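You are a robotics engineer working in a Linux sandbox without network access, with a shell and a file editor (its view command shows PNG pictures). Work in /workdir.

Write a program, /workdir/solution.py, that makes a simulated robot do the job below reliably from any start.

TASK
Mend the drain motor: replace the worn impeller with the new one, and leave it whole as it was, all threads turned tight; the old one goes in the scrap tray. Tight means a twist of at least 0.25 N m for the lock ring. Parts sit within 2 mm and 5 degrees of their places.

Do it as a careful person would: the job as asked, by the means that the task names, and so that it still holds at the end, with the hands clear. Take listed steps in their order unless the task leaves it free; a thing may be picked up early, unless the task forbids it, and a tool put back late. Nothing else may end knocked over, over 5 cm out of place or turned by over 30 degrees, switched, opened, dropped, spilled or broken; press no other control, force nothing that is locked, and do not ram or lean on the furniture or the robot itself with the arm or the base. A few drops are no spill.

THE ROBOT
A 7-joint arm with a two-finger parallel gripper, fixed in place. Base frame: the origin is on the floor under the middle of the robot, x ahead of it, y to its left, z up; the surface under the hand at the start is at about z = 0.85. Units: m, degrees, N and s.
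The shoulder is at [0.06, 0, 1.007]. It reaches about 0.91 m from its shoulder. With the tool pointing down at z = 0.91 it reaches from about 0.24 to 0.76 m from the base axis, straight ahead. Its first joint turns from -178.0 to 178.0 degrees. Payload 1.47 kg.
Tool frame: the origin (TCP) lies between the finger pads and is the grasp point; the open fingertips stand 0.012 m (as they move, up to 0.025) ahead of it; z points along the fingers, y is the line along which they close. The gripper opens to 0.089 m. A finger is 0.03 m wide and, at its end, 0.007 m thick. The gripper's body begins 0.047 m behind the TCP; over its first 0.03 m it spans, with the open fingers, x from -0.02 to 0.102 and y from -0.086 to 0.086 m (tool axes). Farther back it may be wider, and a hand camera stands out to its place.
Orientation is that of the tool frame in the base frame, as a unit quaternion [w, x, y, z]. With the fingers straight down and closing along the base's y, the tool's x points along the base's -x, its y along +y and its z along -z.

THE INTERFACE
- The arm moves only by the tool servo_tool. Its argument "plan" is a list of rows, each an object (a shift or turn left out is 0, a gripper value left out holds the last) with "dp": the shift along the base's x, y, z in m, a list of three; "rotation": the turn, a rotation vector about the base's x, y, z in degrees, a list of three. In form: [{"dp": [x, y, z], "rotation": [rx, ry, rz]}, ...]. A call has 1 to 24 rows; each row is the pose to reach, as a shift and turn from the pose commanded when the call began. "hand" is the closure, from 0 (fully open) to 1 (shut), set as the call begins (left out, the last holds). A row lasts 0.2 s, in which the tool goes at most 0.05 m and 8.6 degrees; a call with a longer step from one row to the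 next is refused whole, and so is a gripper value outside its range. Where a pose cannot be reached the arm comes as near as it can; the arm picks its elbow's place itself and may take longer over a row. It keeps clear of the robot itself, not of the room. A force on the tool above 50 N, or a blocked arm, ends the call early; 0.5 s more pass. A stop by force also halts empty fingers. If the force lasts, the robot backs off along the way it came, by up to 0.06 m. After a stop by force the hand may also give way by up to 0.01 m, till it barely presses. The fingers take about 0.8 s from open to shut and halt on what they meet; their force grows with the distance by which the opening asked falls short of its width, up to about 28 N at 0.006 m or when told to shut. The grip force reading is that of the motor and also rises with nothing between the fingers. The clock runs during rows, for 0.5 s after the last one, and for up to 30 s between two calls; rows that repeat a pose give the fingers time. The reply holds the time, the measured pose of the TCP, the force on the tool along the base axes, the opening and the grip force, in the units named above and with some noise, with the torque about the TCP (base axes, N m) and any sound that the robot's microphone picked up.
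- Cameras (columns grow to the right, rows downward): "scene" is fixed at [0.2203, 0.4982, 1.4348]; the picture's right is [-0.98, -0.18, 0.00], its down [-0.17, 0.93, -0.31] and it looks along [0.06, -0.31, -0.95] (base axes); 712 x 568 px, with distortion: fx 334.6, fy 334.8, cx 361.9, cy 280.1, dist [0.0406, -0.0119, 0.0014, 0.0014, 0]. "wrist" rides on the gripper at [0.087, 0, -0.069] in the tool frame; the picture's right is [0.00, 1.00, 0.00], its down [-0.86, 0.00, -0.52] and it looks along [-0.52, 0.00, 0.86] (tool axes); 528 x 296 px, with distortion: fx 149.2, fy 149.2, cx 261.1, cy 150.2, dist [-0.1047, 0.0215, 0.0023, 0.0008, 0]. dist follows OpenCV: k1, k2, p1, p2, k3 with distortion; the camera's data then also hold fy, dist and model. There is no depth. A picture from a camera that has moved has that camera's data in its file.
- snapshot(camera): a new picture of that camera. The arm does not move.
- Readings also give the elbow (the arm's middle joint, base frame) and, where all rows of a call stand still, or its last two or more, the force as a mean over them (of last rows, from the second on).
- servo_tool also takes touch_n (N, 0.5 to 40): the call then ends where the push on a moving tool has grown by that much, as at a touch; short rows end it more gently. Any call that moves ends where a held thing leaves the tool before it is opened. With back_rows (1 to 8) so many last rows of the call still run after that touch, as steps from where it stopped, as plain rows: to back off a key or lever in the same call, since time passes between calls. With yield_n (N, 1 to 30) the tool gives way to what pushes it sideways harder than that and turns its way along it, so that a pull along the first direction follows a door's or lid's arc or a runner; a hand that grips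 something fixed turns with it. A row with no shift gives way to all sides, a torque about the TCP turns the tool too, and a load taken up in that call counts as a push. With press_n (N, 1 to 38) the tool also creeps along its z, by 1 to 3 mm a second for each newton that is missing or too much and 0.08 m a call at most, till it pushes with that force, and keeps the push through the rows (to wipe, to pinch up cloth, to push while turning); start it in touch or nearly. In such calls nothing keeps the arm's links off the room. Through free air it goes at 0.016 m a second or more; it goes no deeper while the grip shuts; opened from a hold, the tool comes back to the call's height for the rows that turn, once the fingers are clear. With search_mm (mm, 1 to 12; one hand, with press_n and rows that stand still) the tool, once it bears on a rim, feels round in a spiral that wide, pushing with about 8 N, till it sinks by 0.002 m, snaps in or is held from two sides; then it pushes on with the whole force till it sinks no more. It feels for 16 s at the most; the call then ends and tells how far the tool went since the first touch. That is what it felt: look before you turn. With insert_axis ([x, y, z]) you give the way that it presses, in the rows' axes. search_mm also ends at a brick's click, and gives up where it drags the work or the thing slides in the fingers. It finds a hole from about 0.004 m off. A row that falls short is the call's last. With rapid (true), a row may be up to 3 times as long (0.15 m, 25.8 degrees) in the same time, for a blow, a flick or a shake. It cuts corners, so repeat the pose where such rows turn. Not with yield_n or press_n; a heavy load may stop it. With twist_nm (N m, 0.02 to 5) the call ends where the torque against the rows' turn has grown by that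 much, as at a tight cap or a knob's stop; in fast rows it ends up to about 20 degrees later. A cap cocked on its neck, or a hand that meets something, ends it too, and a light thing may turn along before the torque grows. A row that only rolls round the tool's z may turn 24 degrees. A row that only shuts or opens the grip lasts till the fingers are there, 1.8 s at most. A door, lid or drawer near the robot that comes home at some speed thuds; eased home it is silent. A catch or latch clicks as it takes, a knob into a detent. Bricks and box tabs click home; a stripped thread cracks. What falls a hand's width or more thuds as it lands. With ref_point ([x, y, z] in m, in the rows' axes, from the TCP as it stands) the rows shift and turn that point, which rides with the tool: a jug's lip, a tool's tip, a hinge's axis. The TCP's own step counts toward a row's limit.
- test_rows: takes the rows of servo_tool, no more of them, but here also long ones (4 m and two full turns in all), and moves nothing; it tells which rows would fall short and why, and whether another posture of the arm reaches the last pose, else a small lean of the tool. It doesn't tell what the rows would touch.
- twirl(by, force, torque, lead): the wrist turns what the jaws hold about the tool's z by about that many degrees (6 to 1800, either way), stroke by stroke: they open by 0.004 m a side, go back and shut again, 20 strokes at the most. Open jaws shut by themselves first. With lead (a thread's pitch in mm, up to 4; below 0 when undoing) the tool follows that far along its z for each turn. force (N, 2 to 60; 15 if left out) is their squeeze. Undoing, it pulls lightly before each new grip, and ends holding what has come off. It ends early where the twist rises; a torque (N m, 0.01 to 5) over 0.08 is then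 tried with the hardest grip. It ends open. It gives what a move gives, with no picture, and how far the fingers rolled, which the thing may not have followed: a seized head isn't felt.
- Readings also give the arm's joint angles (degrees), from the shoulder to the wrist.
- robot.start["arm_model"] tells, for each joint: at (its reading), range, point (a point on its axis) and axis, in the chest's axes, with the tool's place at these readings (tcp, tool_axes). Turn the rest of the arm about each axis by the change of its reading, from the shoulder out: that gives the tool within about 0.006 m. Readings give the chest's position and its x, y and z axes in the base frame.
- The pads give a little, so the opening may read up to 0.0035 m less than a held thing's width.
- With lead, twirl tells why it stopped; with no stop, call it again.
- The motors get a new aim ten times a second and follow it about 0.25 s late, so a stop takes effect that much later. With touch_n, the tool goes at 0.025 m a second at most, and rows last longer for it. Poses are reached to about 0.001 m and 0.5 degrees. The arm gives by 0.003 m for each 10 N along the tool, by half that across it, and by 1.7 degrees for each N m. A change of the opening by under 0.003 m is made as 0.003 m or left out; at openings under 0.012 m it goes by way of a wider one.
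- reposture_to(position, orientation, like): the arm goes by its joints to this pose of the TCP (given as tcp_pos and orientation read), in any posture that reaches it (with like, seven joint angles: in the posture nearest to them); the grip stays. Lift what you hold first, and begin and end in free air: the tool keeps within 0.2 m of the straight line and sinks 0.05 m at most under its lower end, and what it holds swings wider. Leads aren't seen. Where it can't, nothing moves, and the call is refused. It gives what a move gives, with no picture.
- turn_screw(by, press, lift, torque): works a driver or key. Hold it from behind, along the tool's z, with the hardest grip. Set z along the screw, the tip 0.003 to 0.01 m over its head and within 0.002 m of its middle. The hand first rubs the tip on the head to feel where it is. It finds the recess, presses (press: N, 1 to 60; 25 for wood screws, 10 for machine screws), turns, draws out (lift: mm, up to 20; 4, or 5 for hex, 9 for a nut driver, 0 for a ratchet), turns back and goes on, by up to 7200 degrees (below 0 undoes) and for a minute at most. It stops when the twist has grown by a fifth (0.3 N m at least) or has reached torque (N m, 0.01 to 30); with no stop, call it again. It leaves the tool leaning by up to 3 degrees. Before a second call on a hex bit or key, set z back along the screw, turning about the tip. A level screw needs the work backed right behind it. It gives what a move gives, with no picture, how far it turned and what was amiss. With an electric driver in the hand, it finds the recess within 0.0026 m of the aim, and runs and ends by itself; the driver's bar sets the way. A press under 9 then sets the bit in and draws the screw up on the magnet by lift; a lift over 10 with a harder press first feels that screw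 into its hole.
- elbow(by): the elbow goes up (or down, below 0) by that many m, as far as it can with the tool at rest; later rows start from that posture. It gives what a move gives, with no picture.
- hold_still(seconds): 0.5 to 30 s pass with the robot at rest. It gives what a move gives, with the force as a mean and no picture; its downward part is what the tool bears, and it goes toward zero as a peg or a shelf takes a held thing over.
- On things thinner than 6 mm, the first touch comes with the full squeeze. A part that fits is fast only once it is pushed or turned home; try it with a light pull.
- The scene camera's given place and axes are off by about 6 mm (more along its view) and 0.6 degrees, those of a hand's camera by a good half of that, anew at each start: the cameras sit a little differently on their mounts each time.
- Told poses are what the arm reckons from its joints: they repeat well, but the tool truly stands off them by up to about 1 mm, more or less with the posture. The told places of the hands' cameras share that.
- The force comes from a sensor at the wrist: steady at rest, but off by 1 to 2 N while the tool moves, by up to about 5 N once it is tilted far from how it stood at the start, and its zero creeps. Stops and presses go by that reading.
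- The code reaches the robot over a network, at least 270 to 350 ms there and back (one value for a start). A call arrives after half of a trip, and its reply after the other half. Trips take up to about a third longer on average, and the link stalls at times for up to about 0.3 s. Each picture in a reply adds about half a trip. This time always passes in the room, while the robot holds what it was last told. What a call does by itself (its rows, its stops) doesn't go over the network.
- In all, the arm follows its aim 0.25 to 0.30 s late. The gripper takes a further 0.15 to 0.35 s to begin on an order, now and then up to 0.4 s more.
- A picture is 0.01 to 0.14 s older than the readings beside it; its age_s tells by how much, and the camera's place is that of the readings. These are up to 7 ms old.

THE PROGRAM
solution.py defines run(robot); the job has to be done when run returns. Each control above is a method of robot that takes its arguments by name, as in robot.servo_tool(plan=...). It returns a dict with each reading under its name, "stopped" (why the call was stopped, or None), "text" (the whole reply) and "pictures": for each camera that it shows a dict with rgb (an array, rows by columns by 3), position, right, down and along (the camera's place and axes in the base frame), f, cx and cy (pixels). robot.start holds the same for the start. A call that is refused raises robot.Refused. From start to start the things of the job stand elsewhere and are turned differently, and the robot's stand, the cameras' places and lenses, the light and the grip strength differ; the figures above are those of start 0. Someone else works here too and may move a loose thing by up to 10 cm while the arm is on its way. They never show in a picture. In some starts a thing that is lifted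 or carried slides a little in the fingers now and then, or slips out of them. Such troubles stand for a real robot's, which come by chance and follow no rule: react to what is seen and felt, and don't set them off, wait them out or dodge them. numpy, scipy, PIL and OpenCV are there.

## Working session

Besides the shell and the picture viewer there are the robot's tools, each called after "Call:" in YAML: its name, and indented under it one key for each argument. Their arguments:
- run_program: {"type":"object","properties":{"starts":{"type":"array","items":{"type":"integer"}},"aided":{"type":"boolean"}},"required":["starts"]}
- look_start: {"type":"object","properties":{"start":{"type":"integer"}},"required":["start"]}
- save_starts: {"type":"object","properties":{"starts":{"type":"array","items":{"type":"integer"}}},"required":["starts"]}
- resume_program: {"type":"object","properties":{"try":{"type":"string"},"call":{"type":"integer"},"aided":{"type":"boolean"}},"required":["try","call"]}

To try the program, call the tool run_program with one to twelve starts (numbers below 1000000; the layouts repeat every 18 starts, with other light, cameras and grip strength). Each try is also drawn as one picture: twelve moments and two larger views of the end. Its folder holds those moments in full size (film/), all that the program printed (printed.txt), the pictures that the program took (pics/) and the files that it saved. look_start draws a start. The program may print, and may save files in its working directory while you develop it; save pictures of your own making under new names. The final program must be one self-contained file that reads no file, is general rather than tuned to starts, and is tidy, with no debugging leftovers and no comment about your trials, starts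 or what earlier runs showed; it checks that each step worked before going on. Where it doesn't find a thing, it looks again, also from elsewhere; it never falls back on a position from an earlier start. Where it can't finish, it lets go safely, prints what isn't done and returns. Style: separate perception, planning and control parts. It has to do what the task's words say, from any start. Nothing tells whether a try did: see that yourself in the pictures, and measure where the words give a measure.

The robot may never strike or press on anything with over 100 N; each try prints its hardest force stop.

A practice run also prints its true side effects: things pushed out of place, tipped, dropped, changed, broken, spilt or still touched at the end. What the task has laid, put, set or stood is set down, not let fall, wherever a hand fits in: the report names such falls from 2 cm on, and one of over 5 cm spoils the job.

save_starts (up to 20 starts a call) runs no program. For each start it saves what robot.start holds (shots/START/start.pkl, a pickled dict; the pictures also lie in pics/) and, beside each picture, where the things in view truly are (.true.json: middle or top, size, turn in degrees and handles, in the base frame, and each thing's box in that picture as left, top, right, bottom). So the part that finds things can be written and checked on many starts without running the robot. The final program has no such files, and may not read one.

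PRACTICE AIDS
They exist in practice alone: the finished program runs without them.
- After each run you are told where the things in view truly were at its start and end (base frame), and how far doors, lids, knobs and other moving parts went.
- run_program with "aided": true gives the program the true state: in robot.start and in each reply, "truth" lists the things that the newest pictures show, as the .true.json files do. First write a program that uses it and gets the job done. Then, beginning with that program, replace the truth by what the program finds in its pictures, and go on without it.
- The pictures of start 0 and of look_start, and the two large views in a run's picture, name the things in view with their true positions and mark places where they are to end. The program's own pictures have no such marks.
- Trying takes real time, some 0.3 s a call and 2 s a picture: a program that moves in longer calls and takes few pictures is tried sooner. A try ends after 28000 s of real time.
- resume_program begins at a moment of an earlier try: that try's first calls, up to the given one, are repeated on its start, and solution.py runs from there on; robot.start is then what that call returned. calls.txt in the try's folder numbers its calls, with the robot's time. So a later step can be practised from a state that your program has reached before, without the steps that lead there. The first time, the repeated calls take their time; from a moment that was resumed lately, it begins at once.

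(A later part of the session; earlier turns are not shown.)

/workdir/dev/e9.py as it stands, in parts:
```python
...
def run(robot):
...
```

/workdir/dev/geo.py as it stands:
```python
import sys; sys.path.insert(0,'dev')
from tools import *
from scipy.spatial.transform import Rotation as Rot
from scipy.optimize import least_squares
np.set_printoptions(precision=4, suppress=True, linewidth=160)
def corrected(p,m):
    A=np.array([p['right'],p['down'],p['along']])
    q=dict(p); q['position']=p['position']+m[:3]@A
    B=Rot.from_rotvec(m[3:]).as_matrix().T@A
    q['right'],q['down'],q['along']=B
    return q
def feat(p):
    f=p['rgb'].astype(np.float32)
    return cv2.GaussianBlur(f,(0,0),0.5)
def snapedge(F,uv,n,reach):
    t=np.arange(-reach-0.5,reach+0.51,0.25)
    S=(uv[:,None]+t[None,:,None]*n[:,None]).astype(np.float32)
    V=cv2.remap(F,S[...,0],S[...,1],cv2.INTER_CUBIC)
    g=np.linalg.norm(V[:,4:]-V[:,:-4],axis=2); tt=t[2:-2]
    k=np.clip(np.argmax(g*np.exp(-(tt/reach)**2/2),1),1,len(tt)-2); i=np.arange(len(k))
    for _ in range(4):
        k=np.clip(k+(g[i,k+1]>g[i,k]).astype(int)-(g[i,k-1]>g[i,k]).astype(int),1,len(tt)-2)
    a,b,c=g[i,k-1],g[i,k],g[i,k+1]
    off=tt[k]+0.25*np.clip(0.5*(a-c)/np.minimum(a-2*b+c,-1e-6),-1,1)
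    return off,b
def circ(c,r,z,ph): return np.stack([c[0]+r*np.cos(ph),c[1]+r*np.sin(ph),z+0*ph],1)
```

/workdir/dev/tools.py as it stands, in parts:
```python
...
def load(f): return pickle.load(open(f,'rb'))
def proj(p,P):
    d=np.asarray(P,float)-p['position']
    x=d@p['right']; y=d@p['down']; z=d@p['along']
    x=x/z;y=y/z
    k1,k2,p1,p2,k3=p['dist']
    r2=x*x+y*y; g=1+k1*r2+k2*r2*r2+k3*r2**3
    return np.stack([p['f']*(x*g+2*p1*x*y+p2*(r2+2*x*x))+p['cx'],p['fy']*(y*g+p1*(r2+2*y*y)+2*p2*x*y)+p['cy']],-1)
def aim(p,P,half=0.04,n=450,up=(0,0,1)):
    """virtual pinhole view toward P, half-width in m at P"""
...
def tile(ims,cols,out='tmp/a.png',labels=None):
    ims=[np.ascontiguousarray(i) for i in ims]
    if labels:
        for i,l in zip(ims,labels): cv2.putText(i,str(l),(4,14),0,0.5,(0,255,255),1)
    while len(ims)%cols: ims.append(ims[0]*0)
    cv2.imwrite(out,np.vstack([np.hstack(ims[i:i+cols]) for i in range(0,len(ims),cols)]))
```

Call:
run_program:
  starts: [1,2,5]
  aided: true

```text
start 1: the program ran to its end; ended at 348 s after 177 calls; force stops 0; side effects: none; picture: runs/012_start1/film.png
truly, at the start (base frame, m): drain motor body middle [0.423, 0.233, 0.901], turned -44.0 degrees; new impeller middle [0.357, 0.333, 0.876], turned 161.0 degrees; pump cover middle [0.423, 0.233, 0.952], turned -44.0 degrees; lock ring middle [0.423, 0.233, 0.935], turned -44.0 degrees; scrap top [0.573, 0.124, 0.865], turned -45.0 degrees; scrap tray middle [0.573, 0.124, 0.872], turned -45.0 degrees; button blank middle [0.735, -0.085, 0.859], turned -45.0 degrees
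truly, at the end (base frame, m): drain motor body middle [0.423, 0.233, 0.901], turned -43.0 degrees; new impeller middle [0.424, 0.233, 0.938], turned -180.0 degrees; pump cover middle [0.324, 0.106, 0.871], turned -44.0 degrees; lock ring middle [0.261, 0.169, 0.858], turned 138.0 degrees; worn impeller middle [0.573, 0.123, 0.88], turned -44.0 degrees; scrap top [0.573, 0.124, 0.865], turned -45.0 degrees; drain motor board middle [0.408, 0.287, 0.855], turned -45.0 degrees; scrap tray middle [0.573, 0.124, 0.872], turned -45.0 degrees; leaflet middle [0.436, 0.507, 0.997], turned -45.0 degrees; press ram middle [0.686, 0.375, 0.998], slid to -0.0 (shut 0.0, open 0.052); button press lever middle [0.703, 0.348, 1.142], turned to -0.0 degrees (shut 0.0, open 45.0); ultrasonic timer middle [0.829, 0.172, 0.896], turned to 0.0 degrees (shut 0.0, open 270.0); laundry brush middle [0.127, 0.523, 0.871], turned -35.0 degrees
truly, parts that move: button press lever turns from 0 (shut) to 45 (open) degrees: -0 at the start, -0 to -0 on the way, -0 at the end; press ram slides from 0 (shut) to 52 (open) mm: -0 at the start, -0 to -0 on the way, -0 at the end; ultrasonic timer turns from 0 (shut) to 270 (open) degrees: 0 at the start, 0 to 0 on the way, 0 at the end
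] yaw -22.3 F [-0.2, 0.0, 0.2] T [-0.05, -0.04, 0.01] w 0.0139 j [29, -7, 4, 124, 0, 63, -125] stopped in row 13: the force on the tool changed by as much  []
STOP stopped in row 13: the force on the tool changed by as much as was asked; the commanded pose now lies on the row's line, as far along as the tool got
try 0 1.6 t 323.6 [0.4227, 0.2337, 0.9654] yaw -22.8 F [0.1, 0.0, 0.4] T [-0.01, -0.03, 0.0] w 0.0135 j [29, -7, 4, 125, 1, 62, -125] stopped in row 13: the force on the tool changed by as much  []
STOP stopped in row 13: the force on the tool changed by as much as was asked; the commanded pose now lies on the row's line, as far along as the tool got
try 0 -0.8 t 329.8 [0.4226, 0.2332, 0.9655] yaw -22.3 F [0.6, 1.3, -0.8] T [0.01, -0.08, 0.0] w 0.0135 j [28, -7, 4, 126, 1, 62, -125] stopped in row 13: the force on the tool changed by as much  []
STOP stopped in row 5: the force on the tool changed by as much as was asked; the commanded pose now lies on the row's line, as far along as the tool got
try 0 -1.6 t 334.5 [0.4233, 0.2309, 0.9826] yaw -22.3 F [-0.3, 0.1, 0.1] T [-0.02, -0.03, 0.0] w 0.0135 j [28, -8, 4, 122, 0, 66, -126] stopped in row 5: the force on the tool changed by as much a []
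STOP stopped in row 5: the force on the tool changed by as much as was asked; the commanded pose now lies on the row's line, as far along as the tool got
off t 338.9 [0.4255, 0.2333, 0.9829] yaw -22.3 F [-0.6, 0.2, 0.3] T [-0.04, -0.07, 0.01] w 0.0135 j [28, -8, 4, 123, 0, 64, -126] stopped in row 5: the force on the tool changed by as much a []
time: 343.5 | tcp_pos: [0.4233, 0.2333, 0.9646] | orientation: [0.004, 0.193, 0.981, 0.0] | force: [-0.6, 0.1, 0.9] | mean force: [-0.72, 0.09, 5.0] | ft_torque: [-0.03, -0.05, 0.0] | gripper_width: 0.0132 | grasp_force: 27.7 | joint angles: [28.4, -7.1, 4.3, 125.3, 0.3, 61.5, -125.2] | joints allow a turn about the tool's z of: [300.0, -50.0] | the tool went since the first touch: [-0.003, -0.0003, -0.0181] | stopped in row 4: it sank and bears again, or is held from two sides; the commanded pose is now the measured one
    new impeller ([0.424, 0.233, 0.939], 177.0, 0, [0.923, 0.954])
    drain motor body ([0.423, 0.233, 0.901], -43.0, 0, [0.861, 0.941])
 t 345.7 [0.4238, 0.2336, 0.9664] yaw -22.3 F [-0.44, -0.02, -0.39] T [0.01, -0.04, 0.0] w 0.0132 j [28, -7, 4, 125, 0, 62, -125]  []
 t 347.5 [0.4238, 0.2335, 0.9663] yaw -22.3 F [-0.41, -0.02, -0.4] T [0.01, -0.04, 0.0] w 0.0353 j [28, -7, 4, 125, 0, 62, -125]  []

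start 2: the program ran to its end; ended at 271 s after 137 calls; force stops 0; side effects: none; picture: runs/012_start2/film.png
truly, at the start (base frame, m): drain motor body middle [0.28, 0.425, 0.901], turned -31.0 degrees; new impeller middle [0.303, 0.26, 0.872], turned -83.0 degrees; pump cover middle [0.28, 0.425, 0.952], turned -31.0 degrees; lock ring middle [0.28, 0.425, 0.935], turned -31.0 degrees; worn impeller middle [0.28, 0.425, 0.938], turned -31.0 degrees; scrap top [0.523, 0.284, 0.865], turned 174.0 degrees
truly, at the end (base frame, m): drain motor body middle [0.28, 0.425, 0.901], turned -31.0 degrees; new impeller middle [0.303, 0.26, 0.872], turned -83.0 degrees; pump cover middle [0.181, 0.297, 0.871], turned -30.0 degrees; lock ring middle [0.117, 0.362, 0.858], turned 149.0 degrees; worn impeller middle [0.524, 0.284, 0.88], turned -30.0 degrees; scrap top [0.523, 0.284, 0.865], turned 174.0 degrees; drain motor board middle [0.35, 0.364, 0.855], turned -45.0 degrees; leaflet middle [0.365, 0.578, 0.997], turned -45.0 degrees; sealer arm middle [0.41, 0.657, 1.021], turned to -28.0 degrees (shut -28.0, open 0.0); scrap tray middle [0.523, 0.284, 0.872], turned 174.0 degrees; press ram middle [0.615, 0.446, 0.998], slid to -0.0 (shut 0.0, open 0.052); button press lever middle [0.632, 0.419, 1.142], turned to -0.0 degrees (shut 0.0, open 45.0)
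truly, parts that move: sealer arm turns from -28 (shut) to 0 (open) degrees: -28 at the start, -28 to -28 on the way, -28 at the end; press ram slides from 0 (shut) to 52 (open) mm: -0 at the start, -0 to -0 on the way, -0 at the end; button press lever turns from 0 (shut) to 45 (open) degrees: -0 at the start, -0 to -0 on the way, -0 at the end; ultrasonic timer turns from 0 (shut) to 270 (open) degrees: 0 at the start, 0 to 0 on the way, 0 at the end
STOP stopped in row 7: the force on the tool changed by as much as was asked; the commanded pose now lies on the row's line, as far along as the tool got
ring down t 145.1 [0.1183, 0.3618, 0.8731] yaw 7.8 F [0.0, -0.4, 0.6] T [0.05, 0.0, -0.01] w 0.0547 j [45, -14, 36, 146, 12, 46, -116] stopped in row 7: the force on the tool changed by as much a []
STOP stopped in row 7: the force on the tool changed by as much as was asked; the commanded pose now lies on the row's line, as far along as the tool got
cover down t 197.7 [0.1803, 0.297, 0.8972] yaw 7.6 F [-0.2, -0.6, 0.6] T [0.06, 0.0, 0.0] w 0.0247 j [42, -26, 25, 152, 14, 53, -131] stopped in row 7: the force on the tool changed by as much a []
STOP stopped in row 6: the force on the tool changed by as much as was asked; the commanded pose now lies on the row's line, as far along as the tool got
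worn down t 249.0 [0.5237, 0.2843, 0.9067] yaw 7.5 F [0.0, -0.3, 0.6] T [0.04, 0.04, 0.0] w 0.0141 j [23, 17, 9, 105, -3, 58, -154] stopped in row 6: the force on the tool changed by as much a []
    new impeller ([0.303, 0.26, 0.872], -83.0, 29, [0.847, 0.897])
    worn impeller ([0.524, 0.284, 0.88], -30.0, 0, [0.865, 0.896])
    pump cover ([0.181, 0.297, 0.871], -30.0, 0, [0.85, 0.893])
    lock ring ([0.117, 0.362, 0.858], 149.0, 0, [0.85, 0.867])
    drain motor body ([0.28, 0.425, 0.901], -31.0, 0, [0.861, 0.941])

start 5: the program ran to its end; ended at 345 s after 178 calls; force stops 0; side effects: none; picture: runs/012_start5/film.png
truly, at the start (base frame, m): drain motor body middle [0.381, 0.421, 0.901], turned -35.0 degrees; new impeller middle [0.433, 0.296, 0.876], turned -89.0 degrees; pump cover middle [0.381, 0.421, 0.952], turned -35.0 degrees; lock ring middle [0.381, 0.421, 0.935], turned -35.0 degrees; scrap top [0.505, 0.193, 0.865], turned -100.0 degrees; scrap tray middle [0.505, 0.193, 0.872], turned -100.0 degrees; button blank middle [0.7, 0.021, 0.859], turned -45.0 degrees
truly, at the end (base frame, m): drain motor body middle [0.381, 0.421, 0.901], turned -35.0 degrees; new impeller middle [0.381, 0.421, 0.938], turned -70.0 degrees; pump cover middle [0.282, 0.293, 0.871], turned -36.0 degrees; lock ring middle [0.218, 0.357, 0.858], turned 144.0 degrees; worn impeller middle [0.505, 0.192, 0.88], turned -31.0 degrees; scrap top [0.505, 0.192, 0.865], turned -100.0 degrees; drain motor board middle [0.385, 0.4, 0.855], turned -45.0 degrees; leaflet middle [0.4, 0.613, 0.997], turned -45.0 degrees; scrap tray middle [0.505, 0.192, 0.872], turned -100.0 degrees; press ram middle [0.65, 0.481, 0.998], slid to -0.0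 (shut 0.0, open 0.052); sealer arm middle [0.445, 0.692, 1.021], turned to -28.0 degrees (shut -28.0, open 0.0); button press lever middle [0.668, 0.454, 1.142], turned to -0.0 degrees (shut 0.0, open 45.0); laundry brush middle [0.092, 0.629, 0.871], turned -35.0 degrees; ultrasonic timer middle [0.794, 0.278, 0.896], turned to 0.0 degrees (shut 0.0, open 270.0)
truly, parts that move: button press lever turns from 0 (shut) to 45 (open) degrees: -0 at the start, -0 to -0 on the way, -0 at the end; press ram slides from 0 (shut) to 52 (open) mm: -0 at the start, -0 to -0 on the way, -0 at the end; sealer arm turns from -28 (shut) to 0 (open) degrees: -28 at the start, -28 to -28 on the way, -28 at the end; ultrasonic timer turns from 0 (shut) to 270 (open) degrees: 0 at the start, 0 to 0 on the way, 0 at the end
643] yaw -2.5 F [0.2, 0.5, 0.5] T [-0.09, 0.06, 0.01] w 0.0132 j [24, 13, 31, 103, -7, 66, -120] stopped in row 14: the force on the tool changed by as much  []
STOP stopped in row 6: the force on the tool changed by as much as was asked; the commanded pose now lies on the row's line, as far along as the tool got
try 0 1.6 t 321.2 [0.381, 0.4227, 0.9813] yaw -1.9 F [0.0, 0.3, 0.1] T [-0.11, 0.06, 0.0] w 0.0132 j [24, 13, 31, 101, -7, 68, -120] stopped in row 6: the force on the tool changed by as much a []
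STOP stopped in row 14: the force on the tool changed by as much as was asked; the commanded pose now lies on the row's line, as far along as the tool got
try 0 -0.8 t 327.5 [0.3805, 0.4208, 0.9644] yaw -2.5 F [-0.6, 1.5, 0.8] T [-0.05, 0.04, 0.0] w 0.0132 j [24, 13, 31, 103, -7, 66, -120] stopped in row 14: the force on the tool changed by as much  []
STOP stopped in row 4: the force on the tool changed by as much as was asked; the commanded pose now lies on the row's line, as far along as the tool got
try 0 -1.6 t 331.8 [0.3816, 0.4193, 0.9826] yaw -2.5 F [-0.2, 0.7, 0.6] T [-0.09, -0.02, 0.0] w 0.0132 j [24, 12, 31, 101, -7, 68, -120] stopped in row 4: the force on the tool changed by as much a []
STOP stopped in row 4: the force on the tool changed by as much as was asked; the commanded pose now lies on the row's line, as far along as the tool got
off t 336.1 [0.3831, 0.4209, 0.9824] yaw -1.9 F [0.1, 0.6, 0.4] T [-0.1, 0.03, 0.0] w 0.0132 j [24, 13, 31, 101, -7, 68, -121] stopped in row 4: the force on the tool changed by as much a []
time: 341.1 | tcp_pos: [0.3805, 0.421, 0.9645] | orientation: [0.003, 0.022, 1.0, 0.004] | force: [-0.7, 1.2, 0.9] | mean force: [-0.75, 0.43, 5.3] | ft_torque: [-0.08, -0.02, 0.0] | gripper_width: 0.0132 | grasp_force: 27.7 | joint angles: [24.1, 12.7, 31.3, 103.8, -7.3, 65.0, -119.7] | joints allow a turn about the tool's z of: [300.0, -60.0] | the tool went since the first touch: [-0.0028, -0.0003, -0.0179] | stopped in row 4: it sank and bears again, or is held from two sides; the commanded pose is now the measured one
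    new impeller ([0.381, 0.421, 0.939], -73.0, 0, [0.923, 0.954])
    drain motor body ([0.381, 0.421, 0.901], -35.0, 0, [0.861, 0.941])
 t 343.0 [0.3804, 0.4207, 0.9665] yaw -2.5 F [0.02, 0.68, -0.11] T [-0.1, 0.02, 0.0] w 0.0132 j [24, 13, 31, 104, -7, 65, -120]  []
 t 344.7 [0.3804, 0.4207, 0.9665] yaw -2.4 F [0.01, 0.59, -0.07] T [-0.08, -0.01, 0.0] w 0.0352 j [24, 13, 31, 104, -7, 65, -120]  []
```

```bash
cd /workdir; ls runs | tail -3
```

```text
012_start1
012_start2
012_start5
```

```bash
cd /workdir; grep -h ^try runs/012_start1/printed.txt runs/012_start5/printed.txt | cut -c1-90;  python3 - <<'E'
import sys; sys.path.insert(0,'dev')
from geo import *
ims=[];L=[]
def add(run,n,name,half=0.035):
    p=load(f'runs/{run}/{n}.pkl'); ims.append(aim(p,p['truth'][name]['centre'],half,310)); L.append(run[-1]+n)
for k in range(4): add('012_start2',f'new{k}','new impeller',0.03)
for k in range(2): add('012_start5',f'new{k}','new impeller',0.03)
for k in range(3): add('012_start2',f'cov{k}','pump cover')
for k in range(3): add('012_start5',f'ring{k}','lock ring',0.04)
for k in range(3): add('012_start2',f'covon{k}','pump cover')
for k in range(3): add('012_start5',f'wornon{k}','worn impeller')
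add('012_start1','ringheld','lock ring',0.04);add('012_start1','covheld','pump cover');add('012_start1','wornheld','worn impeller');add('012_start1','newheld','new impeller');add('012_start5','newheld','new impeller');add('012_start5','worntray','worn impeller')
tile(ims,6,labels=L)
E
```

```text
try 0 0 t 286.7 [0.4236, 0.2333, 0.9732] yaw -22.3 F [0.6, 1.3, -0.5] T [0.0, -0.06, 0.0] 
try 0.8 0 t 293.2 [0.4238, 0.2333, 0.9646] yaw -22.3 F [0.2, 1.3, 0.3] T [0.02, -0.11, 0.0
try 1.6 0 t 299.6 [0.4239, 0.2329, 0.9646] yaw -22.3 F [-0.3, 1.2, 0.5] T [-0.01, -0.04, 0
try -0.8 0 t 306.1 [0.4232, 0.2333, 0.9647] yaw -22.3 F [0.1, 0.9, 0.8] T [-0.02, -0.08, 0
try -1.6 0 t 310.9 [0.4213, 0.2325, 0.9817] yaw -22.3 F [0.7, 0.0, 1.4] T [0.06, -0.09, 0.
try 0 0.8 t 317.3 [0.423, 0.234, 0.965] yaw -22.3 F [-0.2, 0.0, 0.2] T [-0.05, -0.04, 0.01
try 0 1.6 t 323.6 [0.4227, 0.2337, 0.9654] yaw -22.8 F [0.1, 0.0, 0.4] T [-0.01, -0.03, 0.
try 0 -0.8 t 329.8 [0.4226, 0.2332, 0.9655] yaw -22.3 F [0.6, 1.3, -0.8] T [0.01, -0.08, 0
try 0 -1.6 t 334.5 [0.4233, 0.2309, 0.9826] yaw -22.3 F [-0.3, 0.1, 0.1] T [-0.02, -0.03, 
try 0 0 t 287.4 [0.3808, 0.4213, 0.9644] yaw -2.3 F [0.0, 0.4, 0.0] T [-0.07, 0.01, 0.01] 
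try 0.8 0 t 293.4 [0.3809, 0.4209, 0.9672] yaw -2.2 F [-2.3, 1.8, -1.2] T [-0.01, 0.09, 0.
try 1.6 0 t 298.1 [0.3837, 0.4215, 0.9824] yaw -2.3 F [0.0, 0.2, 0.5] T [-0.05, 0.02, 0.0]
try -0.8 0 t 304.4 [0.3803, 0.4208, 0.9648] yaw -2.2 F [0.5, 1.1, 0.7] T [-0.06, 0.02, 0.0
try -1.6 0 t 310.0 [0.3805, 0.421, 0.9707] yaw -2.5 F [1.6, 1.8, -0.8] T [-0.03, 0.0, 0.01
try 0 0.8 t 316.5 [0.3802, 0.4214, 0.9643] yaw -2.5 F [0.2, 0.5, 0.5] T [-0.09, 0.06, 0.01
try 0 1.6 t 321.2 [0.381, 0.4227, 0.9813] yaw -1.9 F [0.0, 0.3, 0.1] T [-0.11, 0.06, 0.0] 
try 0 -0.8 t 327.5 [0.3805, 0.4208, 0.9644] yaw -2.5 F [-0.6, 1.5, 0.8] T [-0.05, 0.04, 0.
try 0 -1.6 t 331.8 [0.3816, 0.4193, 0.9826] yaw -2.5 F [-0.2, 0.7, 0.6] T [-0.09, -0.02, 0
```

View /workdir/tmp/a.png

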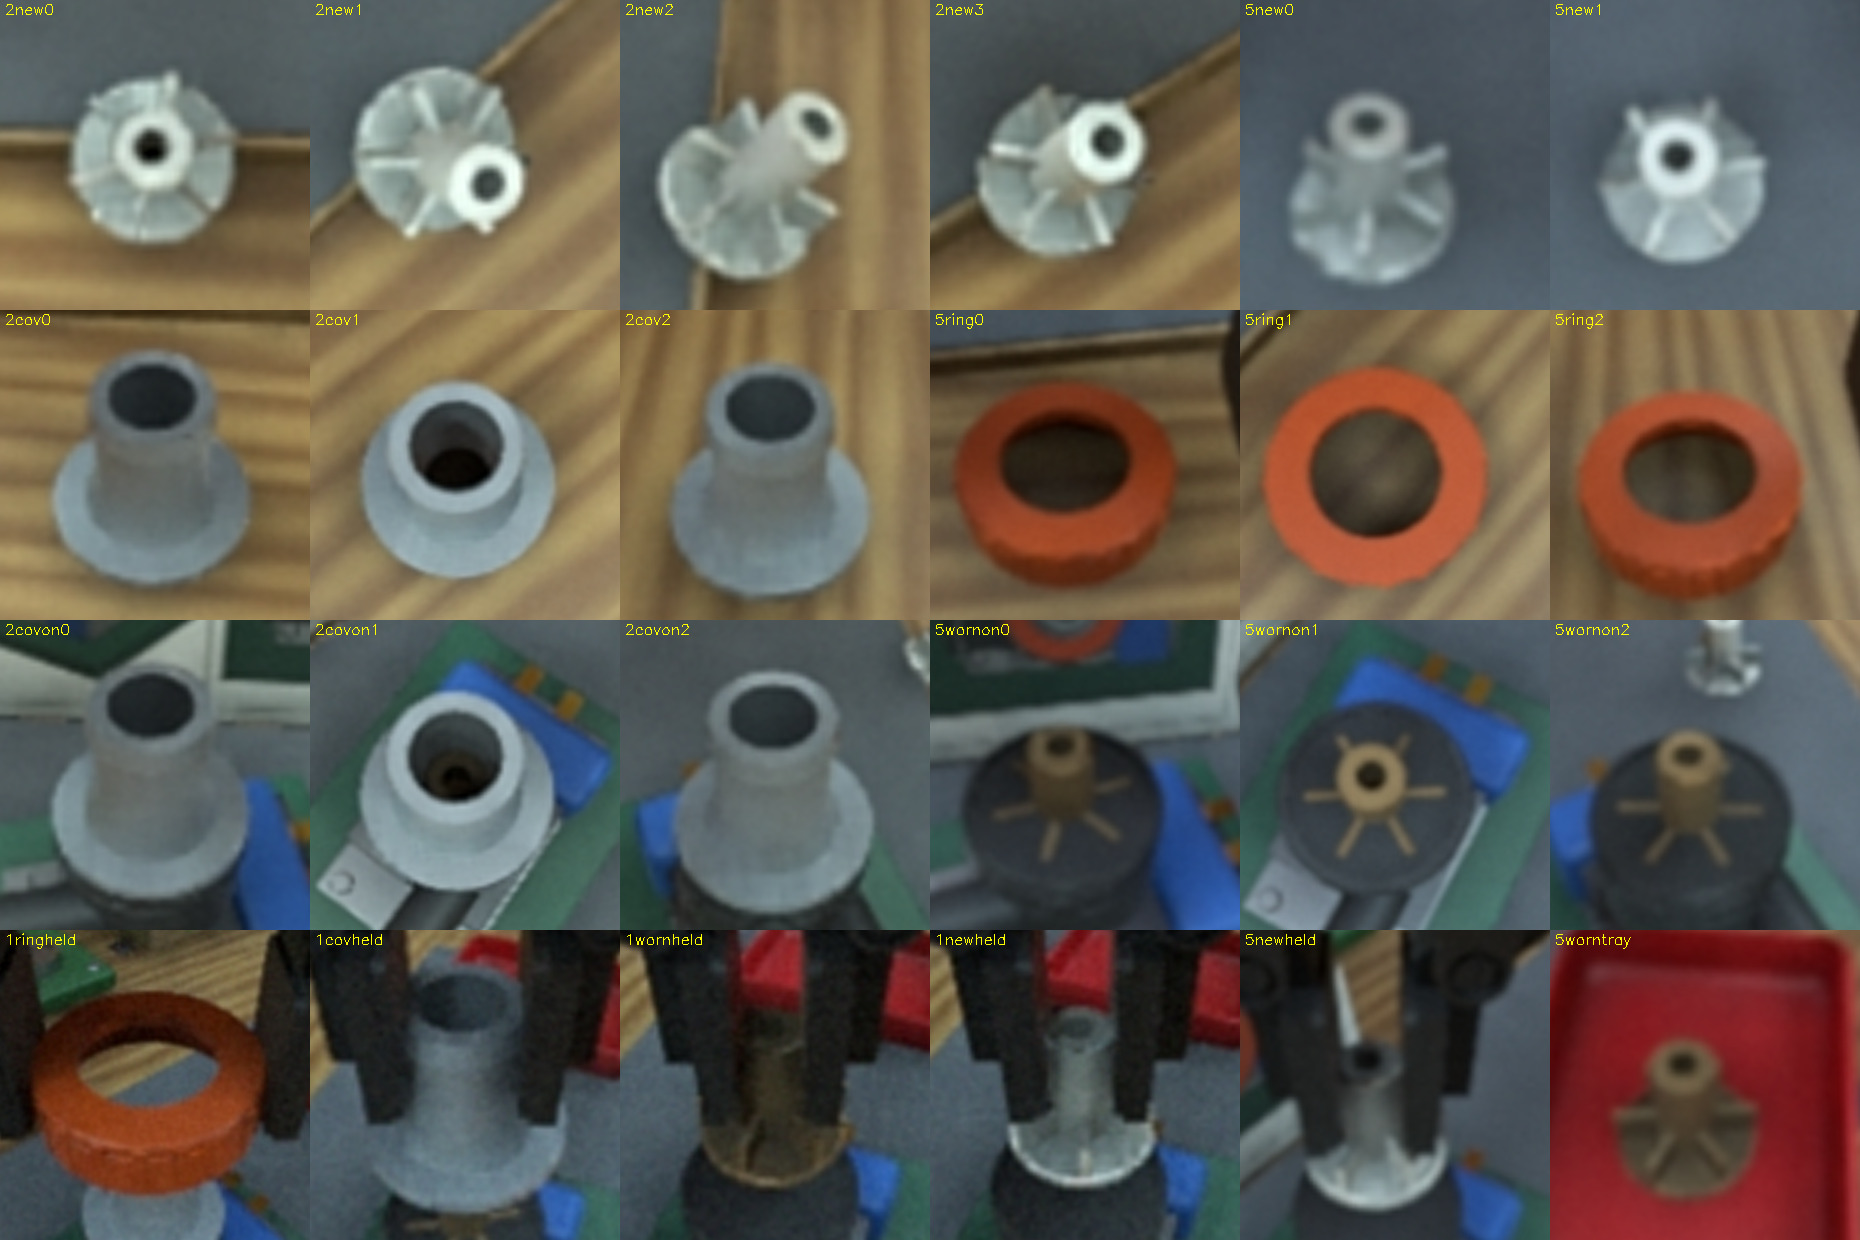

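```bash
cd /workdir; python3 - <<'E'
import sys; sys.path.insert(0,'dev')
from geo import *
# calibrate each run on the bore + ring hole circles, then measure other circles
import pickle
def fit(run,names,c0,circles,m0=np.zeros(6),free_mount=True,iters=6,reach0=5):
    pics=[load(f'runs/{run}/{n}.pkl') for n in names]; F=[feat(p) for p in pics]
    x=np.r_[c0,m0,[v for c in circles for v in c[:2]]]
    x0=x.copy()
    for it in range(iters):
        obs=[]
        for pi,p in enumerate(pics):
            q=corrected(p,x[2:8]); a0=np.arctan2(*(q['position'][:2]-x[:2])[::-1])
            for ci,c in enumerate(circles):
                r,z=x[8+2*ci:10+2*ci]
                ph=a0+np.radians(np.concatenate([np.linspace(a,b,int((b-a)/8)+1) for a,b in c[2]]))
                uv=proj(q,circ(x,r,z,ph)); t=proj(q,circ(x,r,z,ph+0.01))-uv; n=np.stack([t[:,1],-t[:,0]],1); n/=np.linalg.norm(n,axis=1)[:,None]
                off,g=snapedge(F[pi],uv,n,max(1.5,reach0*0.6**it))
                obs.append((pi,ci,ph,uv+off[:,None]*n,n,g))
        def res(x):
            R=[]
            for pi,ci,ph,e,n,g in obs:
                q=corrected(pics[pi],x[2:8]); R.append(((proj(q,circ(x,*x[8+2*ci:10+2*ci],ph))-e)*n).sum(1)*(g>6))
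            R.append((x[2:8]-m0)/np.array([.004]*3+[.006]*3)*(0.3 if free_mount else 1e3))
            R.append(np.array([(x[9+2*ci]-x0[9+2*ci])*(1e4 if len(c)>3 else 10) for ci,c in enumerate(circles)]))
            R.append((x[8::2]-x0[8::2])*(1000 if it<2 else 10))
            return np.concatenate(R)
        s=least_squares(res,x,loss='soft_l1',f_scale=0.3,x_scale=0.001); x=s.x
    print(run,names[0],'xy',x[:2]*1000,'mount',x[2:5]*1000,np.degrees(x[5:8]),'rms',np.sqrt(np.mean(s.fun**2)).round(3),'\n     circles',x[8:].reshape(-1,2).ravel()*1000)
    return x
full=[(0,352)]; near=[(-80,80)]
M={}
for run,c in [('012_start1',[.423,.233]),('012_start2',[.28,.425]),('012_start5',[.381,.421])]:
    x=fit(run,[f'cal{k}' for k in range(3)],c,[(.0088,.9735,full),(.0165,.9435,[(-100,100)],1),(.0275,.942,[(85,130),(230,275)])]); M[run]=x[2:8]
    fit(run,[f'covon{k}' for k in range(3)],c,[(.0088,.9735,full),(.0235,.937,[(-110,110)])],M[run],False,reach0=2)
    fit(run,[f'wornon{k}' for k in range(3)],c,[(.0032,.954,full),(.007,.954,[(100,260)])],M[run],False,reach0=2)
    fit(run,[f'shaft{k}' for k in range(3)],c,[(.0235,.936,[(100,260)])],M[run],False,reach0=2)
    t=load(f'runs/{run}/ring2.pkl')['truth']['lock ring']['centre']
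    fit(run,[f'ring{k}' for k in range(3)],t[:2],[(.0165,.867,[(-70,70)]),(.0275,.866,[(100,260)]),(.0275,.85,[(-35,35)])],M[run],False,reach0=2)
    t=load(f'runs/{run}/cov2.pkl')['truth']['pump cover']['centre']
    fit(run,[f'cov{k}' for k in range(3)],t[:2],[(.0088,.893,full),(.0235,.856,[(-110,110)]),(.0128,.892,[(100,260)])],M[run],False,reach0=2)
    t=load(f'runs/{run}/new2.pkl')['truth']['new impeller']
    if t['tilt']<3: fit(run,[f'new{k}' for k in range(4)],t['centre'][:2],[(.0032,.892,full),(.007,.892,[(100,260)]),(.017,.862,[(-80,80)])],M[run],False,reach0=2)
pickle.dump(M,open('tmp/M.pkl','wb'))
E
```

```text
012_start1 cal0 xy [420.9673 233.2283] mount [-2.6423 -2.7585  4.6134] [-0.4412  0.6068  0.2792] rms 0.306 
     circles [  8.748  973.6522  16.81   943.5002  28.2588 942.3403]
012_start1 covon0 xy [420.8422 233.2799] mount [-2.6423 -2.7584  4.6134] [-0.4412  0.6068  0.2792] rms 0.317 
     circles [  8.7468 973.8434  23.7185 938.5721]
012_start1 wornon0 xy [421.018  233.2818] mount [-2.6423 -2.7584  4.6134] [-0.4412  0.6068  0.2792] rms 0.31 
     circles [  3.1355 953.8551   6.5284 953.8141]
012_start1 shaft0 xy [421.0276 233.3326] mount [-2.6423 -2.7585  4.6134] [-0.4412  0.6068  0.2792] rms 0.31 
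     circles [ 23.5888 935.7636]
012_start1 ring0 xy [258.681  168.2167] mount [-2.6424 -2.7585  4.6134] [-0.4412  0.6068  0.2792] rms 0.292 
     circles [ 16.7106 866.6835  27.4073 866.8564  27.8667 850.4814]
012_start1 cov0 xy [321.4997 105.3086] mount [-2.6423 -2.7584  4.6134] [-0.4412  0.6068  0.2792] rms 0.247 
     circles [  8.7422 892.8761  23.5463 858.6377  12.4938 893.0228]
012_start1 new0 xy [354.9915 332.6762] mount [-2.6424 -2.7585  4.6134] [-0.4412  0.6068  0.2792] rms 0.742 
     circles [  4.8171 893.3934   5.9492 891.7688  17.555  861.5891]
012_start2 cal0 xy [279.8511 427.3428] mount [ 1.2168 -0.3668  2.3278] [-0.4505 -0.1738 -0.2134] rms 0.182 
     circles [  8.6892 973.4691  16.9199 943.5001  27.9531 942.4771]
012_start2 covon0 xy [279.8118 427.459 ] mount [ 1.2167 -0.3668  2.3278] [-0.4505 -0.1738 -0.2134] rms 0.286 
     circles [  8.699  973.5727  23.7606 937.5809]
012_start2 wornon0 xy [279.8549 427.4243] mount [ 1.2167 -0.3668  2.3278] [-0.4505 -0.1738 -0.2134] rms 0.305 
     circles [  3.0721 953.5561   6.8438 953.3312]
012_start2 shaft0 xy [280.3275 427.4921] mount [ 1.2168 -0.3668  2.3278] [-0.4505 -0.1738 -0.2134] rms 0.389 
     circles [ 23.7688 934.7544]
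012_start2 ring0 xy [117.2324 363.6745] mount [ 1.2167 -0.3668  2.3278] [-0.4505 -0.1738 -0.2134] rms 0.271 
     circles [ 16.8394 866.625   27.5449 866.0761  28.3018 851.2383]
012_start2 cov0 xy [181.3464 299.4734] mount [ 1.2167 -0.3669  2.3278] [-0.4505 -0.1738 -0.2134] rms 0.196 
     circles [  8.748  892.3881  23.5465 857.8993  12.4948 892.5522]
012_start5 cal0 xy [380.2286 423.0822] mount [ 1.2278 -1.5296 -3.8927] [-2.1255 -1.6219 -0.1146] rms 0.74 
     circles [ 10.4654 975.9245  16.9077 943.4999  27.6487 944.2616]
012_start5 covon0 xy [380.0883 423.6788] mount [ 1.2277 -1.5295 -3.8927] [-2.1255 -1.6219 -0.1146] rms 0.721 
     circles [  8.7638 973.0184  23.6021 937.7779]
012_start5 wornon0 xy [380.3427 423.019 ] mount [ 1.2278 -1.5295 -3.8927] [-2.1255 -1.6219 -0.1146] rms 0.843 
     circles [  4.7439 955.3161   6.5459 953.4774]
012_start5 shaft0 xy [379.7533 423.4596] mount [ 1.2278 -1.5295 -3.8927] [-2.1255 -1.6219 -0.1146] rms 0.501 
     circles [ 22.709 936.718]
012_start5 ring0 xy [217.1759 359.5627] mount [ 1.2277 -1.5295 -3.8927] [-2.1255 -1.6219 -0.1146] rms 0.34 
     circles [ 16.6797 866.0515  26.8337 867.8915  28.0886 850.6945]
012_start5 cov0 xy [281.1549 295.6997] mount [ 1.2277 -1.5295 -3.8927] [-2.1255 -1.6219 -0.1146] rms 0.538 
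     circles [  8.6981 892.1972  23.5157 858.4129  11.6497 894.1018]
012_start5 new0 xy [433.4993 297.9623] mount [ 1.2278 -1.5296 -3.8928] [-2.1255 -1.6219 -0.1146] rms 0.698 
     circles [  4.8848 893.7219   6.2366 891.8792  17.2523 861.0917]
```

```bash
cd /workdir; python3 - <<'E'
import sys; sys.path.insert(0,'dev')
from geo import *
def qR(q): return Rot.from_quat([q[1],q[2],q[3],q[0]]).as_matrix()
ims=[]
for i in range(18):
    s=load(f'shots/{i}/start.pkl'); p=s['pictures']['wrist']; R=qR(s['orientation'])
    if i<8: print(i,(p['position']-s['tcp_pos'])@R*1000, p['right']@R, p['along']@R,p['f'],p['cx'],p['cy'],p['dist'])
    if i<12: ims.append(cv2.resize(p['rgb'][165:296,120:410,::-1],None,fx=2.1,fy=2.1,interpolation=cv2.INTER_CUBIC))
tile(ims,3)
for n in ['cal0','cal1','cal2','cal3','new0','new1','new2']:
    p=load(f'runs/012_start2/{n}.pkl'); R=qR(p['q']); print(n,(p['position']-p['tcp'])@R*1000, p['right']@R, p['along']@R,p['age_s'])
E
```

```text
0 [ 87.8   1.1 -69.1] [0.002  1.     0.0004] [-0.5183  0.0007  0.8551] 149.2 261.1 150.2 [-0.1047  0.0215  0.0023  0.0008  0.    ]
1 [ 88.8026  -0.4072 -68.8013] [-0.0003  1.      0.0016] [-0.5168 -0.0016  0.8562] 149.2 261.1 150.2 [-0.1047  0.0215  0.0023  0.0008  0.    ]
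2 [ 86.9   1.5 -69. ] [ 0.0001  1.     -0.0013] [-0.5176  0.0012  0.8557] 149.2 261.1 150.2 [-0.1047  0.0215  0.0023  0.0008  0.    ]
3 [ 85.5  -1.  -69.3] [0.0004 1.     0.0006] [-0.5167 -0.0003  0.8562] 149.2 261.1 150.2 [-0.1047  0.0215  0.0023  0.0008  0.    ]
4 [ 87.9992   0.476  -69.1   ] [-0.0011  1.      0.0015] [-0.5179 -0.0019  0.8554] 149.2 261.1 150.2 [-0.1047  0.0215  0.0023  0.0008  0.    ]
5 [ 86.8962   1.9738 -69.1   ] [-0.0004  1.     -0.0009] [-0.516   0.0006  0.8566] 149.2 261.1 150.2 [-0.1047  0.0215  0.0023  0.0008  0.    ]
6 [ 86.      -1.6618 -69.1035] [-0.0004  1.      0.    ] [-0.5175 -0.0002  0.8557] 149.2 261.1 150.2 [-0.1047  0.0215  0.0023  0.0008  0.    ]
7 [ 88.2  -0.4 -69. ] [-0.0003  1.      0.0014] [-0.5169 -0.0013  0.8561] 149.2 261.1 150.2 [-0.1047  0.0215  0.0023  0.0008  0.    ]
cal0 [ 85.4695   1.5906 -68.9765] [-0.0016  1.     -0.0008] [-0.5191 -0.0002  0.8547] 0.112
cal1 [ 86.6132   1.5679 -68.9627] [-0.0008  1.     -0.001 ] [-0.5172  0.0005  0.8559] 0.125
cal2 [ 88.1022   0.867  -69.1422] [-0.0008  1.     -0.0012] [-0.516   0.0005  0.8566] 0.103
cal3 [ 86.8704   1.908  -68.9765] [-0.0006  1.      0.0002] [-0.5181 -0.0005  0.8553] 0.105
new0 [ 85.4571   1.2114 -69.2095] [ 0.0002  1.     -0.0022] [-0.5184  0.0019  0.8551] 0.118
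new1 [ 86.7369   1.7673 -69.0707] [ 0.0005  1.     -0.0021] [-0.5169  0.002   0.8561] 0.13
new2 [ 87.9704   1.0303 -69.469 ] [ 0.0001  1.     -0.0019] [-0.5157  0.0016  0.8568] 0.124
```

View /workdir/tmp/a.png

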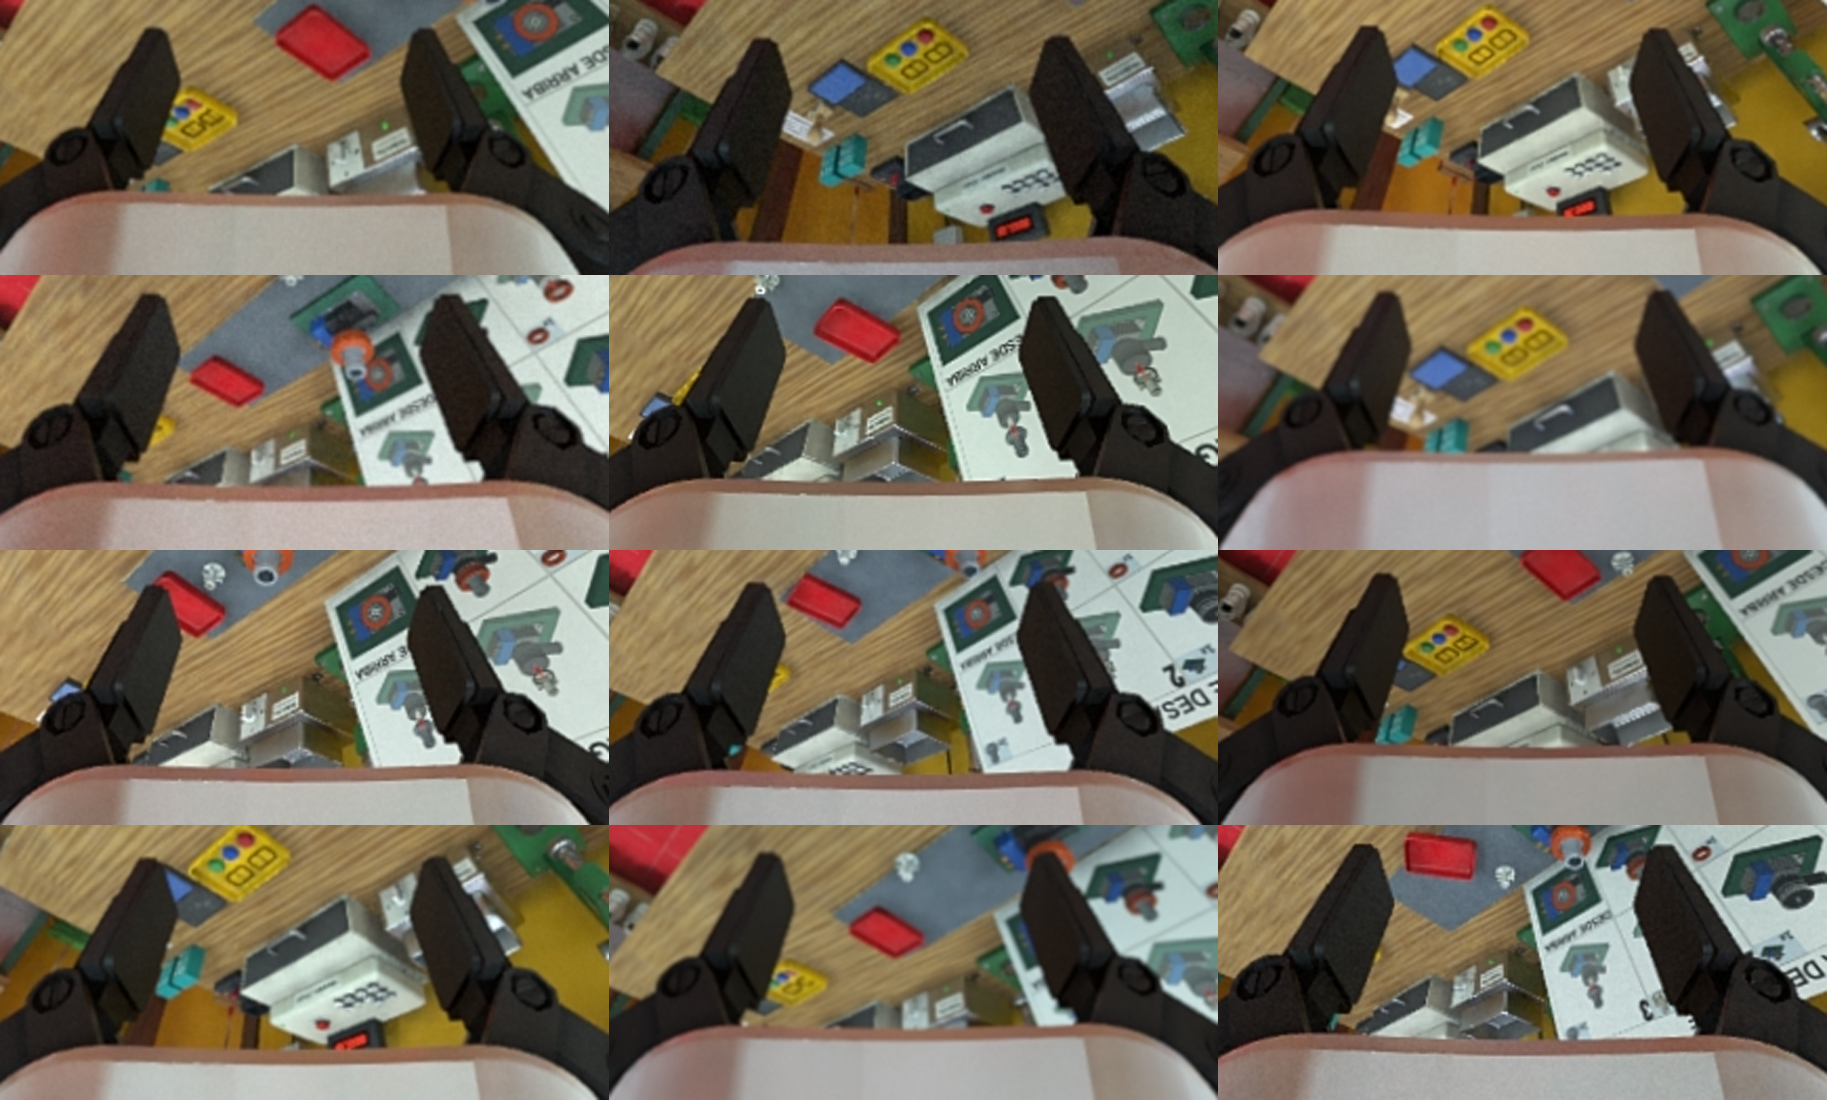

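```bash
cd /workdir; mkdir -p src; cat > src/10_geometry.py <<'E'
"""Replaces the worn impeller of a drain motor.

The file has five parts: geometry (poses and the shapes of things), perception (finding
those shapes in pictures), planning (where the hand fits), control (moving and feeling)
and the job itself. Lengths are in metres and angles in degrees unless a name says otherwise.
"""
import cv2
import numpy as np
from scipy.optimize import least_squares
from scipy.spatial.transform import Rotation

# ======================================================================================
# Geometry
# ======================================================================================

MM = 0.001
UP = np.array([0.0, 0.0, 1.0])


def unit(v):
    v = np.asarray(v, float)
    return v / np.maximum(np.linalg.norm(v, axis=-1, keepdims=True), 1e-12)


def heading(degrees):
    """The level unit vector that points that way."""
    return np.array([np.cos(np.radians(degrees)), np.sin(np.radians(degrees)), 0.0])


def bearing(v):
    return float(np.degrees(np.arctan2(v[1], v[0])))


def wrap(degrees, period=360.0):
    return (degrees + period / 2) % period - period / 2


def turn(axis, degrees):
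    return Rotation.from_rotvec(unit(axis) * degrees, degrees=True).as_matrix()


def angle_between(a, b):
    return float(np.degrees(np.arccos(np.clip(unit(a) @ unit(b), -1, 1))))


def swing(a, b):
    """The least rotation that takes direction a to direction b."""
    axis = np.cross(a, b)
    if np.linalg.norm(axis) < 1e-9:
        axis = np.cross(a, [1.0, 0.1, 0.0])
    return turn(axis, angle_between(a, b))


def level_gap(a, b):
    return float(np.hypot(a[0] - b[0], a[1] - b[1]))


def at_height(point, z):
    return np.array([point[0], point[1], z])


class Pose:
    """A position p and a rotation matrix R."""

    def __init__(self, p, R=None):
        self.p = np.array(p, float)
        self.R = np.eye(3) if R is None else np.array(R, float)

    def __matmul__(self, other):
        return Pose(self.out(other.p), self.R @ other.R)

    def inverse(self):
        return Pose(-self.p @ self.R, self.R.T)

    def out(self, points):
        return np.asarray(points) @ self.R.T + self.p

    def into(self, points):
        return (np.asarray(points) - self.p) @ self.R

    def shifted(self, by):
        return Pose(self.p + by, self.R)

    def toward(self, other, share):
        spin = Rotation.from_matrix(other.R @ self.R.T).as_rotvec()
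        return Pose(self.p + share * (other.p - self.p),
                    Rotation.from_rotvec(share * spin).as_matrix() @ self.R)

    def angle_to(self, other):
        return float(np.degrees(Rotation.from_matrix(other.R @ self.R.T).magnitude()))

    @property
    def axis(self):
        return self.R[:, 2]

    @property
    def tilt(self):
        return angle_between(self.axis, UP)


class Lathe:
    """A turned solid about z. Its section is a counter-clockwise list of (r, z) in mm;
    a third entry marks a corner that shows as an edge even where it is no outline."""

    def __init__(self, section):
        self.section = np.array([corner[:2] for corner in section], float) * MM
        self.marked = np.array([len(corner) > 2 for corner in section])
        low, high = self.section[:, 1].min(), self.section[:, 1].max()
        self.middle = np.array([0, 0, (low + high) / 2])
        self.radius = np.hypot(self.section[:, 0].max(), (high - low) / 2)
        self.cell, self.low = 0.1 * MM, low - MM
        cells = np.round((self.section - [0, self.low]) / self.cell).astype(np.int32)
        self.filled = np.zeros((cells[:, 1].max() + 10, cells[:, 0].max() + 10), np.uint8)
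        cv2.fillPoly(self.filled, [cells], 1)
        self.filled = cv2.erode(self.filled, np.ones((5, 5), np.uint8)) > 0

    def contains(self, points):
        col = (np.hypot(points[..., 0], points[..., 1]) / self.cell).astype(int)
        row = ((points[..., 2] - self.low) / self.cell).astype(int)
        rows, cols = self.filled.shape
        return self.filled[np.clip(row, 0, rows - 1), np.minimum(col, cols - 1)]

    def edges(self, eye, spacing):
        """Points and tangents of the lines that an eye would see as edges, if unhidden."""
        side = np.roll(self.section, -1, axis=0) - self.section
        normal = unit(np.c_[side[:, 1], -side[:, 0]])
        eye_r, eye_angle = np.hypot(eye[0], eye[1]), np.arctan2(eye[1], eye[0])
        points, tangents = [], []
        for k, (r, z) in enumerate(self.section):
            if r == 0:
                continue
            count = max(12, int(2 * np.pi * r / spacing))
            a = (np.arange(count) + 0.5) * 2 * np.pi / count
            faces = [n[0] * (eye_r * np.cos(a) - r) + n[1] * (eye[2] - z) > 0
                     for n in (normal[k - 1], normal[k])]
            convex = side[k - 1, 0] * side[k, 1] > side[k - 1, 1] * side[k, 0]
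            shown = faces[0] | faces[1] if self.marked[k] else (faces[0] ^ faces[1]) & convex
            a = eye_angle + a[shown]
            points.append(np.c_[r * np.cos(a), r * np.sin(a), np.full(len(a), z)])
            tangents.append(np.c_[-np.sin(a), np.cos(a), 0 * a])
            if normal[k, 0] < 0.2:
                continue
            graze = (r - normal[k, 1] * (eye[2] - z) / normal[k, 0]) / max(eye_r, 1e-6)
            count = int(np.linalg.norm(side[k]) / spacing)
            if abs(graze) < 1 and count:
                rz = self.section[k] + np.outer((np.arange(count) + 0.5) / count, side[k])
                for a in (eye_angle - np.arccos(graze), eye_angle + np.arccos(graze)):
                    spread = np.array([[np.cos(a), np.sin(a), 0], [0, 0, 1]])
                    points.append(rz @ spread)
                    tangents.append(np.tile(unit(side[k] @ spread), (count, 1)))
        return np.vstack(points), np.vstack(tangents)


class Box:
    """A block between two corners, given in mm."""

    def __init__(self, low, high):
        self.low, self.high = np.minimum(low, high) * MM, np.maximum(low, high) * MM
        self.middle, self.half = (self.low + self.high) / 2, (self.high - self.low) / 2
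        self.radius = np.linalg.norm(self.half)

    def contains(self, points):
        return (np.abs(points - self.middle) < self.half - 0.2 * MM).all(axis=-1)

    def edges(self, eye, spacing):
        points, tangents = [np.zeros((0, 3))], [np.zeros((0, 3))]
        for k in range(3):
            i, j = (k + 1) % 3, (k + 2) % 3
            count = int(self.half[k] / spacing)
            for si, sj in ((1, 1), (1, -1), (-1, 1), (-1, -1)):
                if ((si * (eye[i] - self.middle[i]) > self.half[i])
                        != (sj * (eye[j] - self.middle[j]) > self.half[j])):
                    line = np.zeros((count, 3))
                    line[:, i], line[:, j], line[:, k] = si, sj, np.linspace(-0.9, 0.9, count)
                    points.append(self.middle + line * self.half)
                    tangents.append(np.tile(np.eye(3)[k], (count, 1)))
        return np.vstack(points), np.vstack(tangents)

    def skin(self, spacing):
        """Points all over its faces."""
        lines = [np.linspace(-1, 1, int(np.ceil(2 * h / spacing)) + 1) for h in self.half]
        grid = np.stack(np.meshgrid(*lines), axis=-1).reshape(-1, 3)
        return self.middle + grid[np.abs(grid).max(axis=1) == 1] * self.half


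def hidden_by(solid, points, eye):
    """Which points the solid hides from the eye; all are in the solid's frame."""
    way = unit(eye - points)
    nearest = ((solid.middle - points) * way).sum(axis=1)
    slack = solid.radius ** 2 - ((solid.middle - points) ** 2).sum(axis=1) + nearest ** 2
    chord = np.sqrt(np.maximum(slack, 0))
    crossing = (slack > 0) & (nearest + chord > MM)
    start, end = np.maximum(nearest - chord, 0.5 * MM)[crossing], (nearest + chord)[crossing]
    steps = start[:, None] + np.outer(end - start, np.linspace(0, 1, 40))
    hidden = np.zeros(len(points), bool)
    hidden[crossing] = solid.contains(
        points[crossing, None] + steps[..., None] * way[crossing, None]).any(axis=1)
    return hidden
E
python3 - <<'E'
import sys; sys.path.insert(0,'dev')
from geo import *
def qR(q): return Rot.from_quat([q[1],q[2],q[3],q[0]]).as_matrix()
ims=[]
# finger geometry: draw a tool-frame grid on the planes x=+0.015
for n in ['w89','w56','w25','w0']:
    p=load(f'runs/006_start0/{n}.pkl'); R=qR(p['q']); t=np.array(p['tcp'])
    ys=np.linspace(-0.1,0.1,900); zs=np.linspace(-0.07,0.04,495)
    Y,Z=np.meshgrid(ys,zs); P=np.stack([0.0125+0*Y,Y,Z],-1)@R.T+t
    uv=proj(p,P).astype(np.float32); im=cv2.remap(p['rgb'][...,::-1].copy(),uv[...,0],uv[...,1],cv2.INTER_CUBIC)
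    im=(255*(im/255.)**0.55).astype(np.uint8)
    for y in range(-100,101,10): x=int((y+100)*4.5); cv2.line(im,(x,0),(x,494),(0,255,255) if y==0 else (90,200,90),1)
    for z in range(-70,41,10): x=int((z+70)*4.5); cv2.line(im,(0,x),(899,x),(0,255,255) if z==0 else (90,200,90),1)
    ims.append(im)
tile(ims,2)
E
```

```text
(no output)
```

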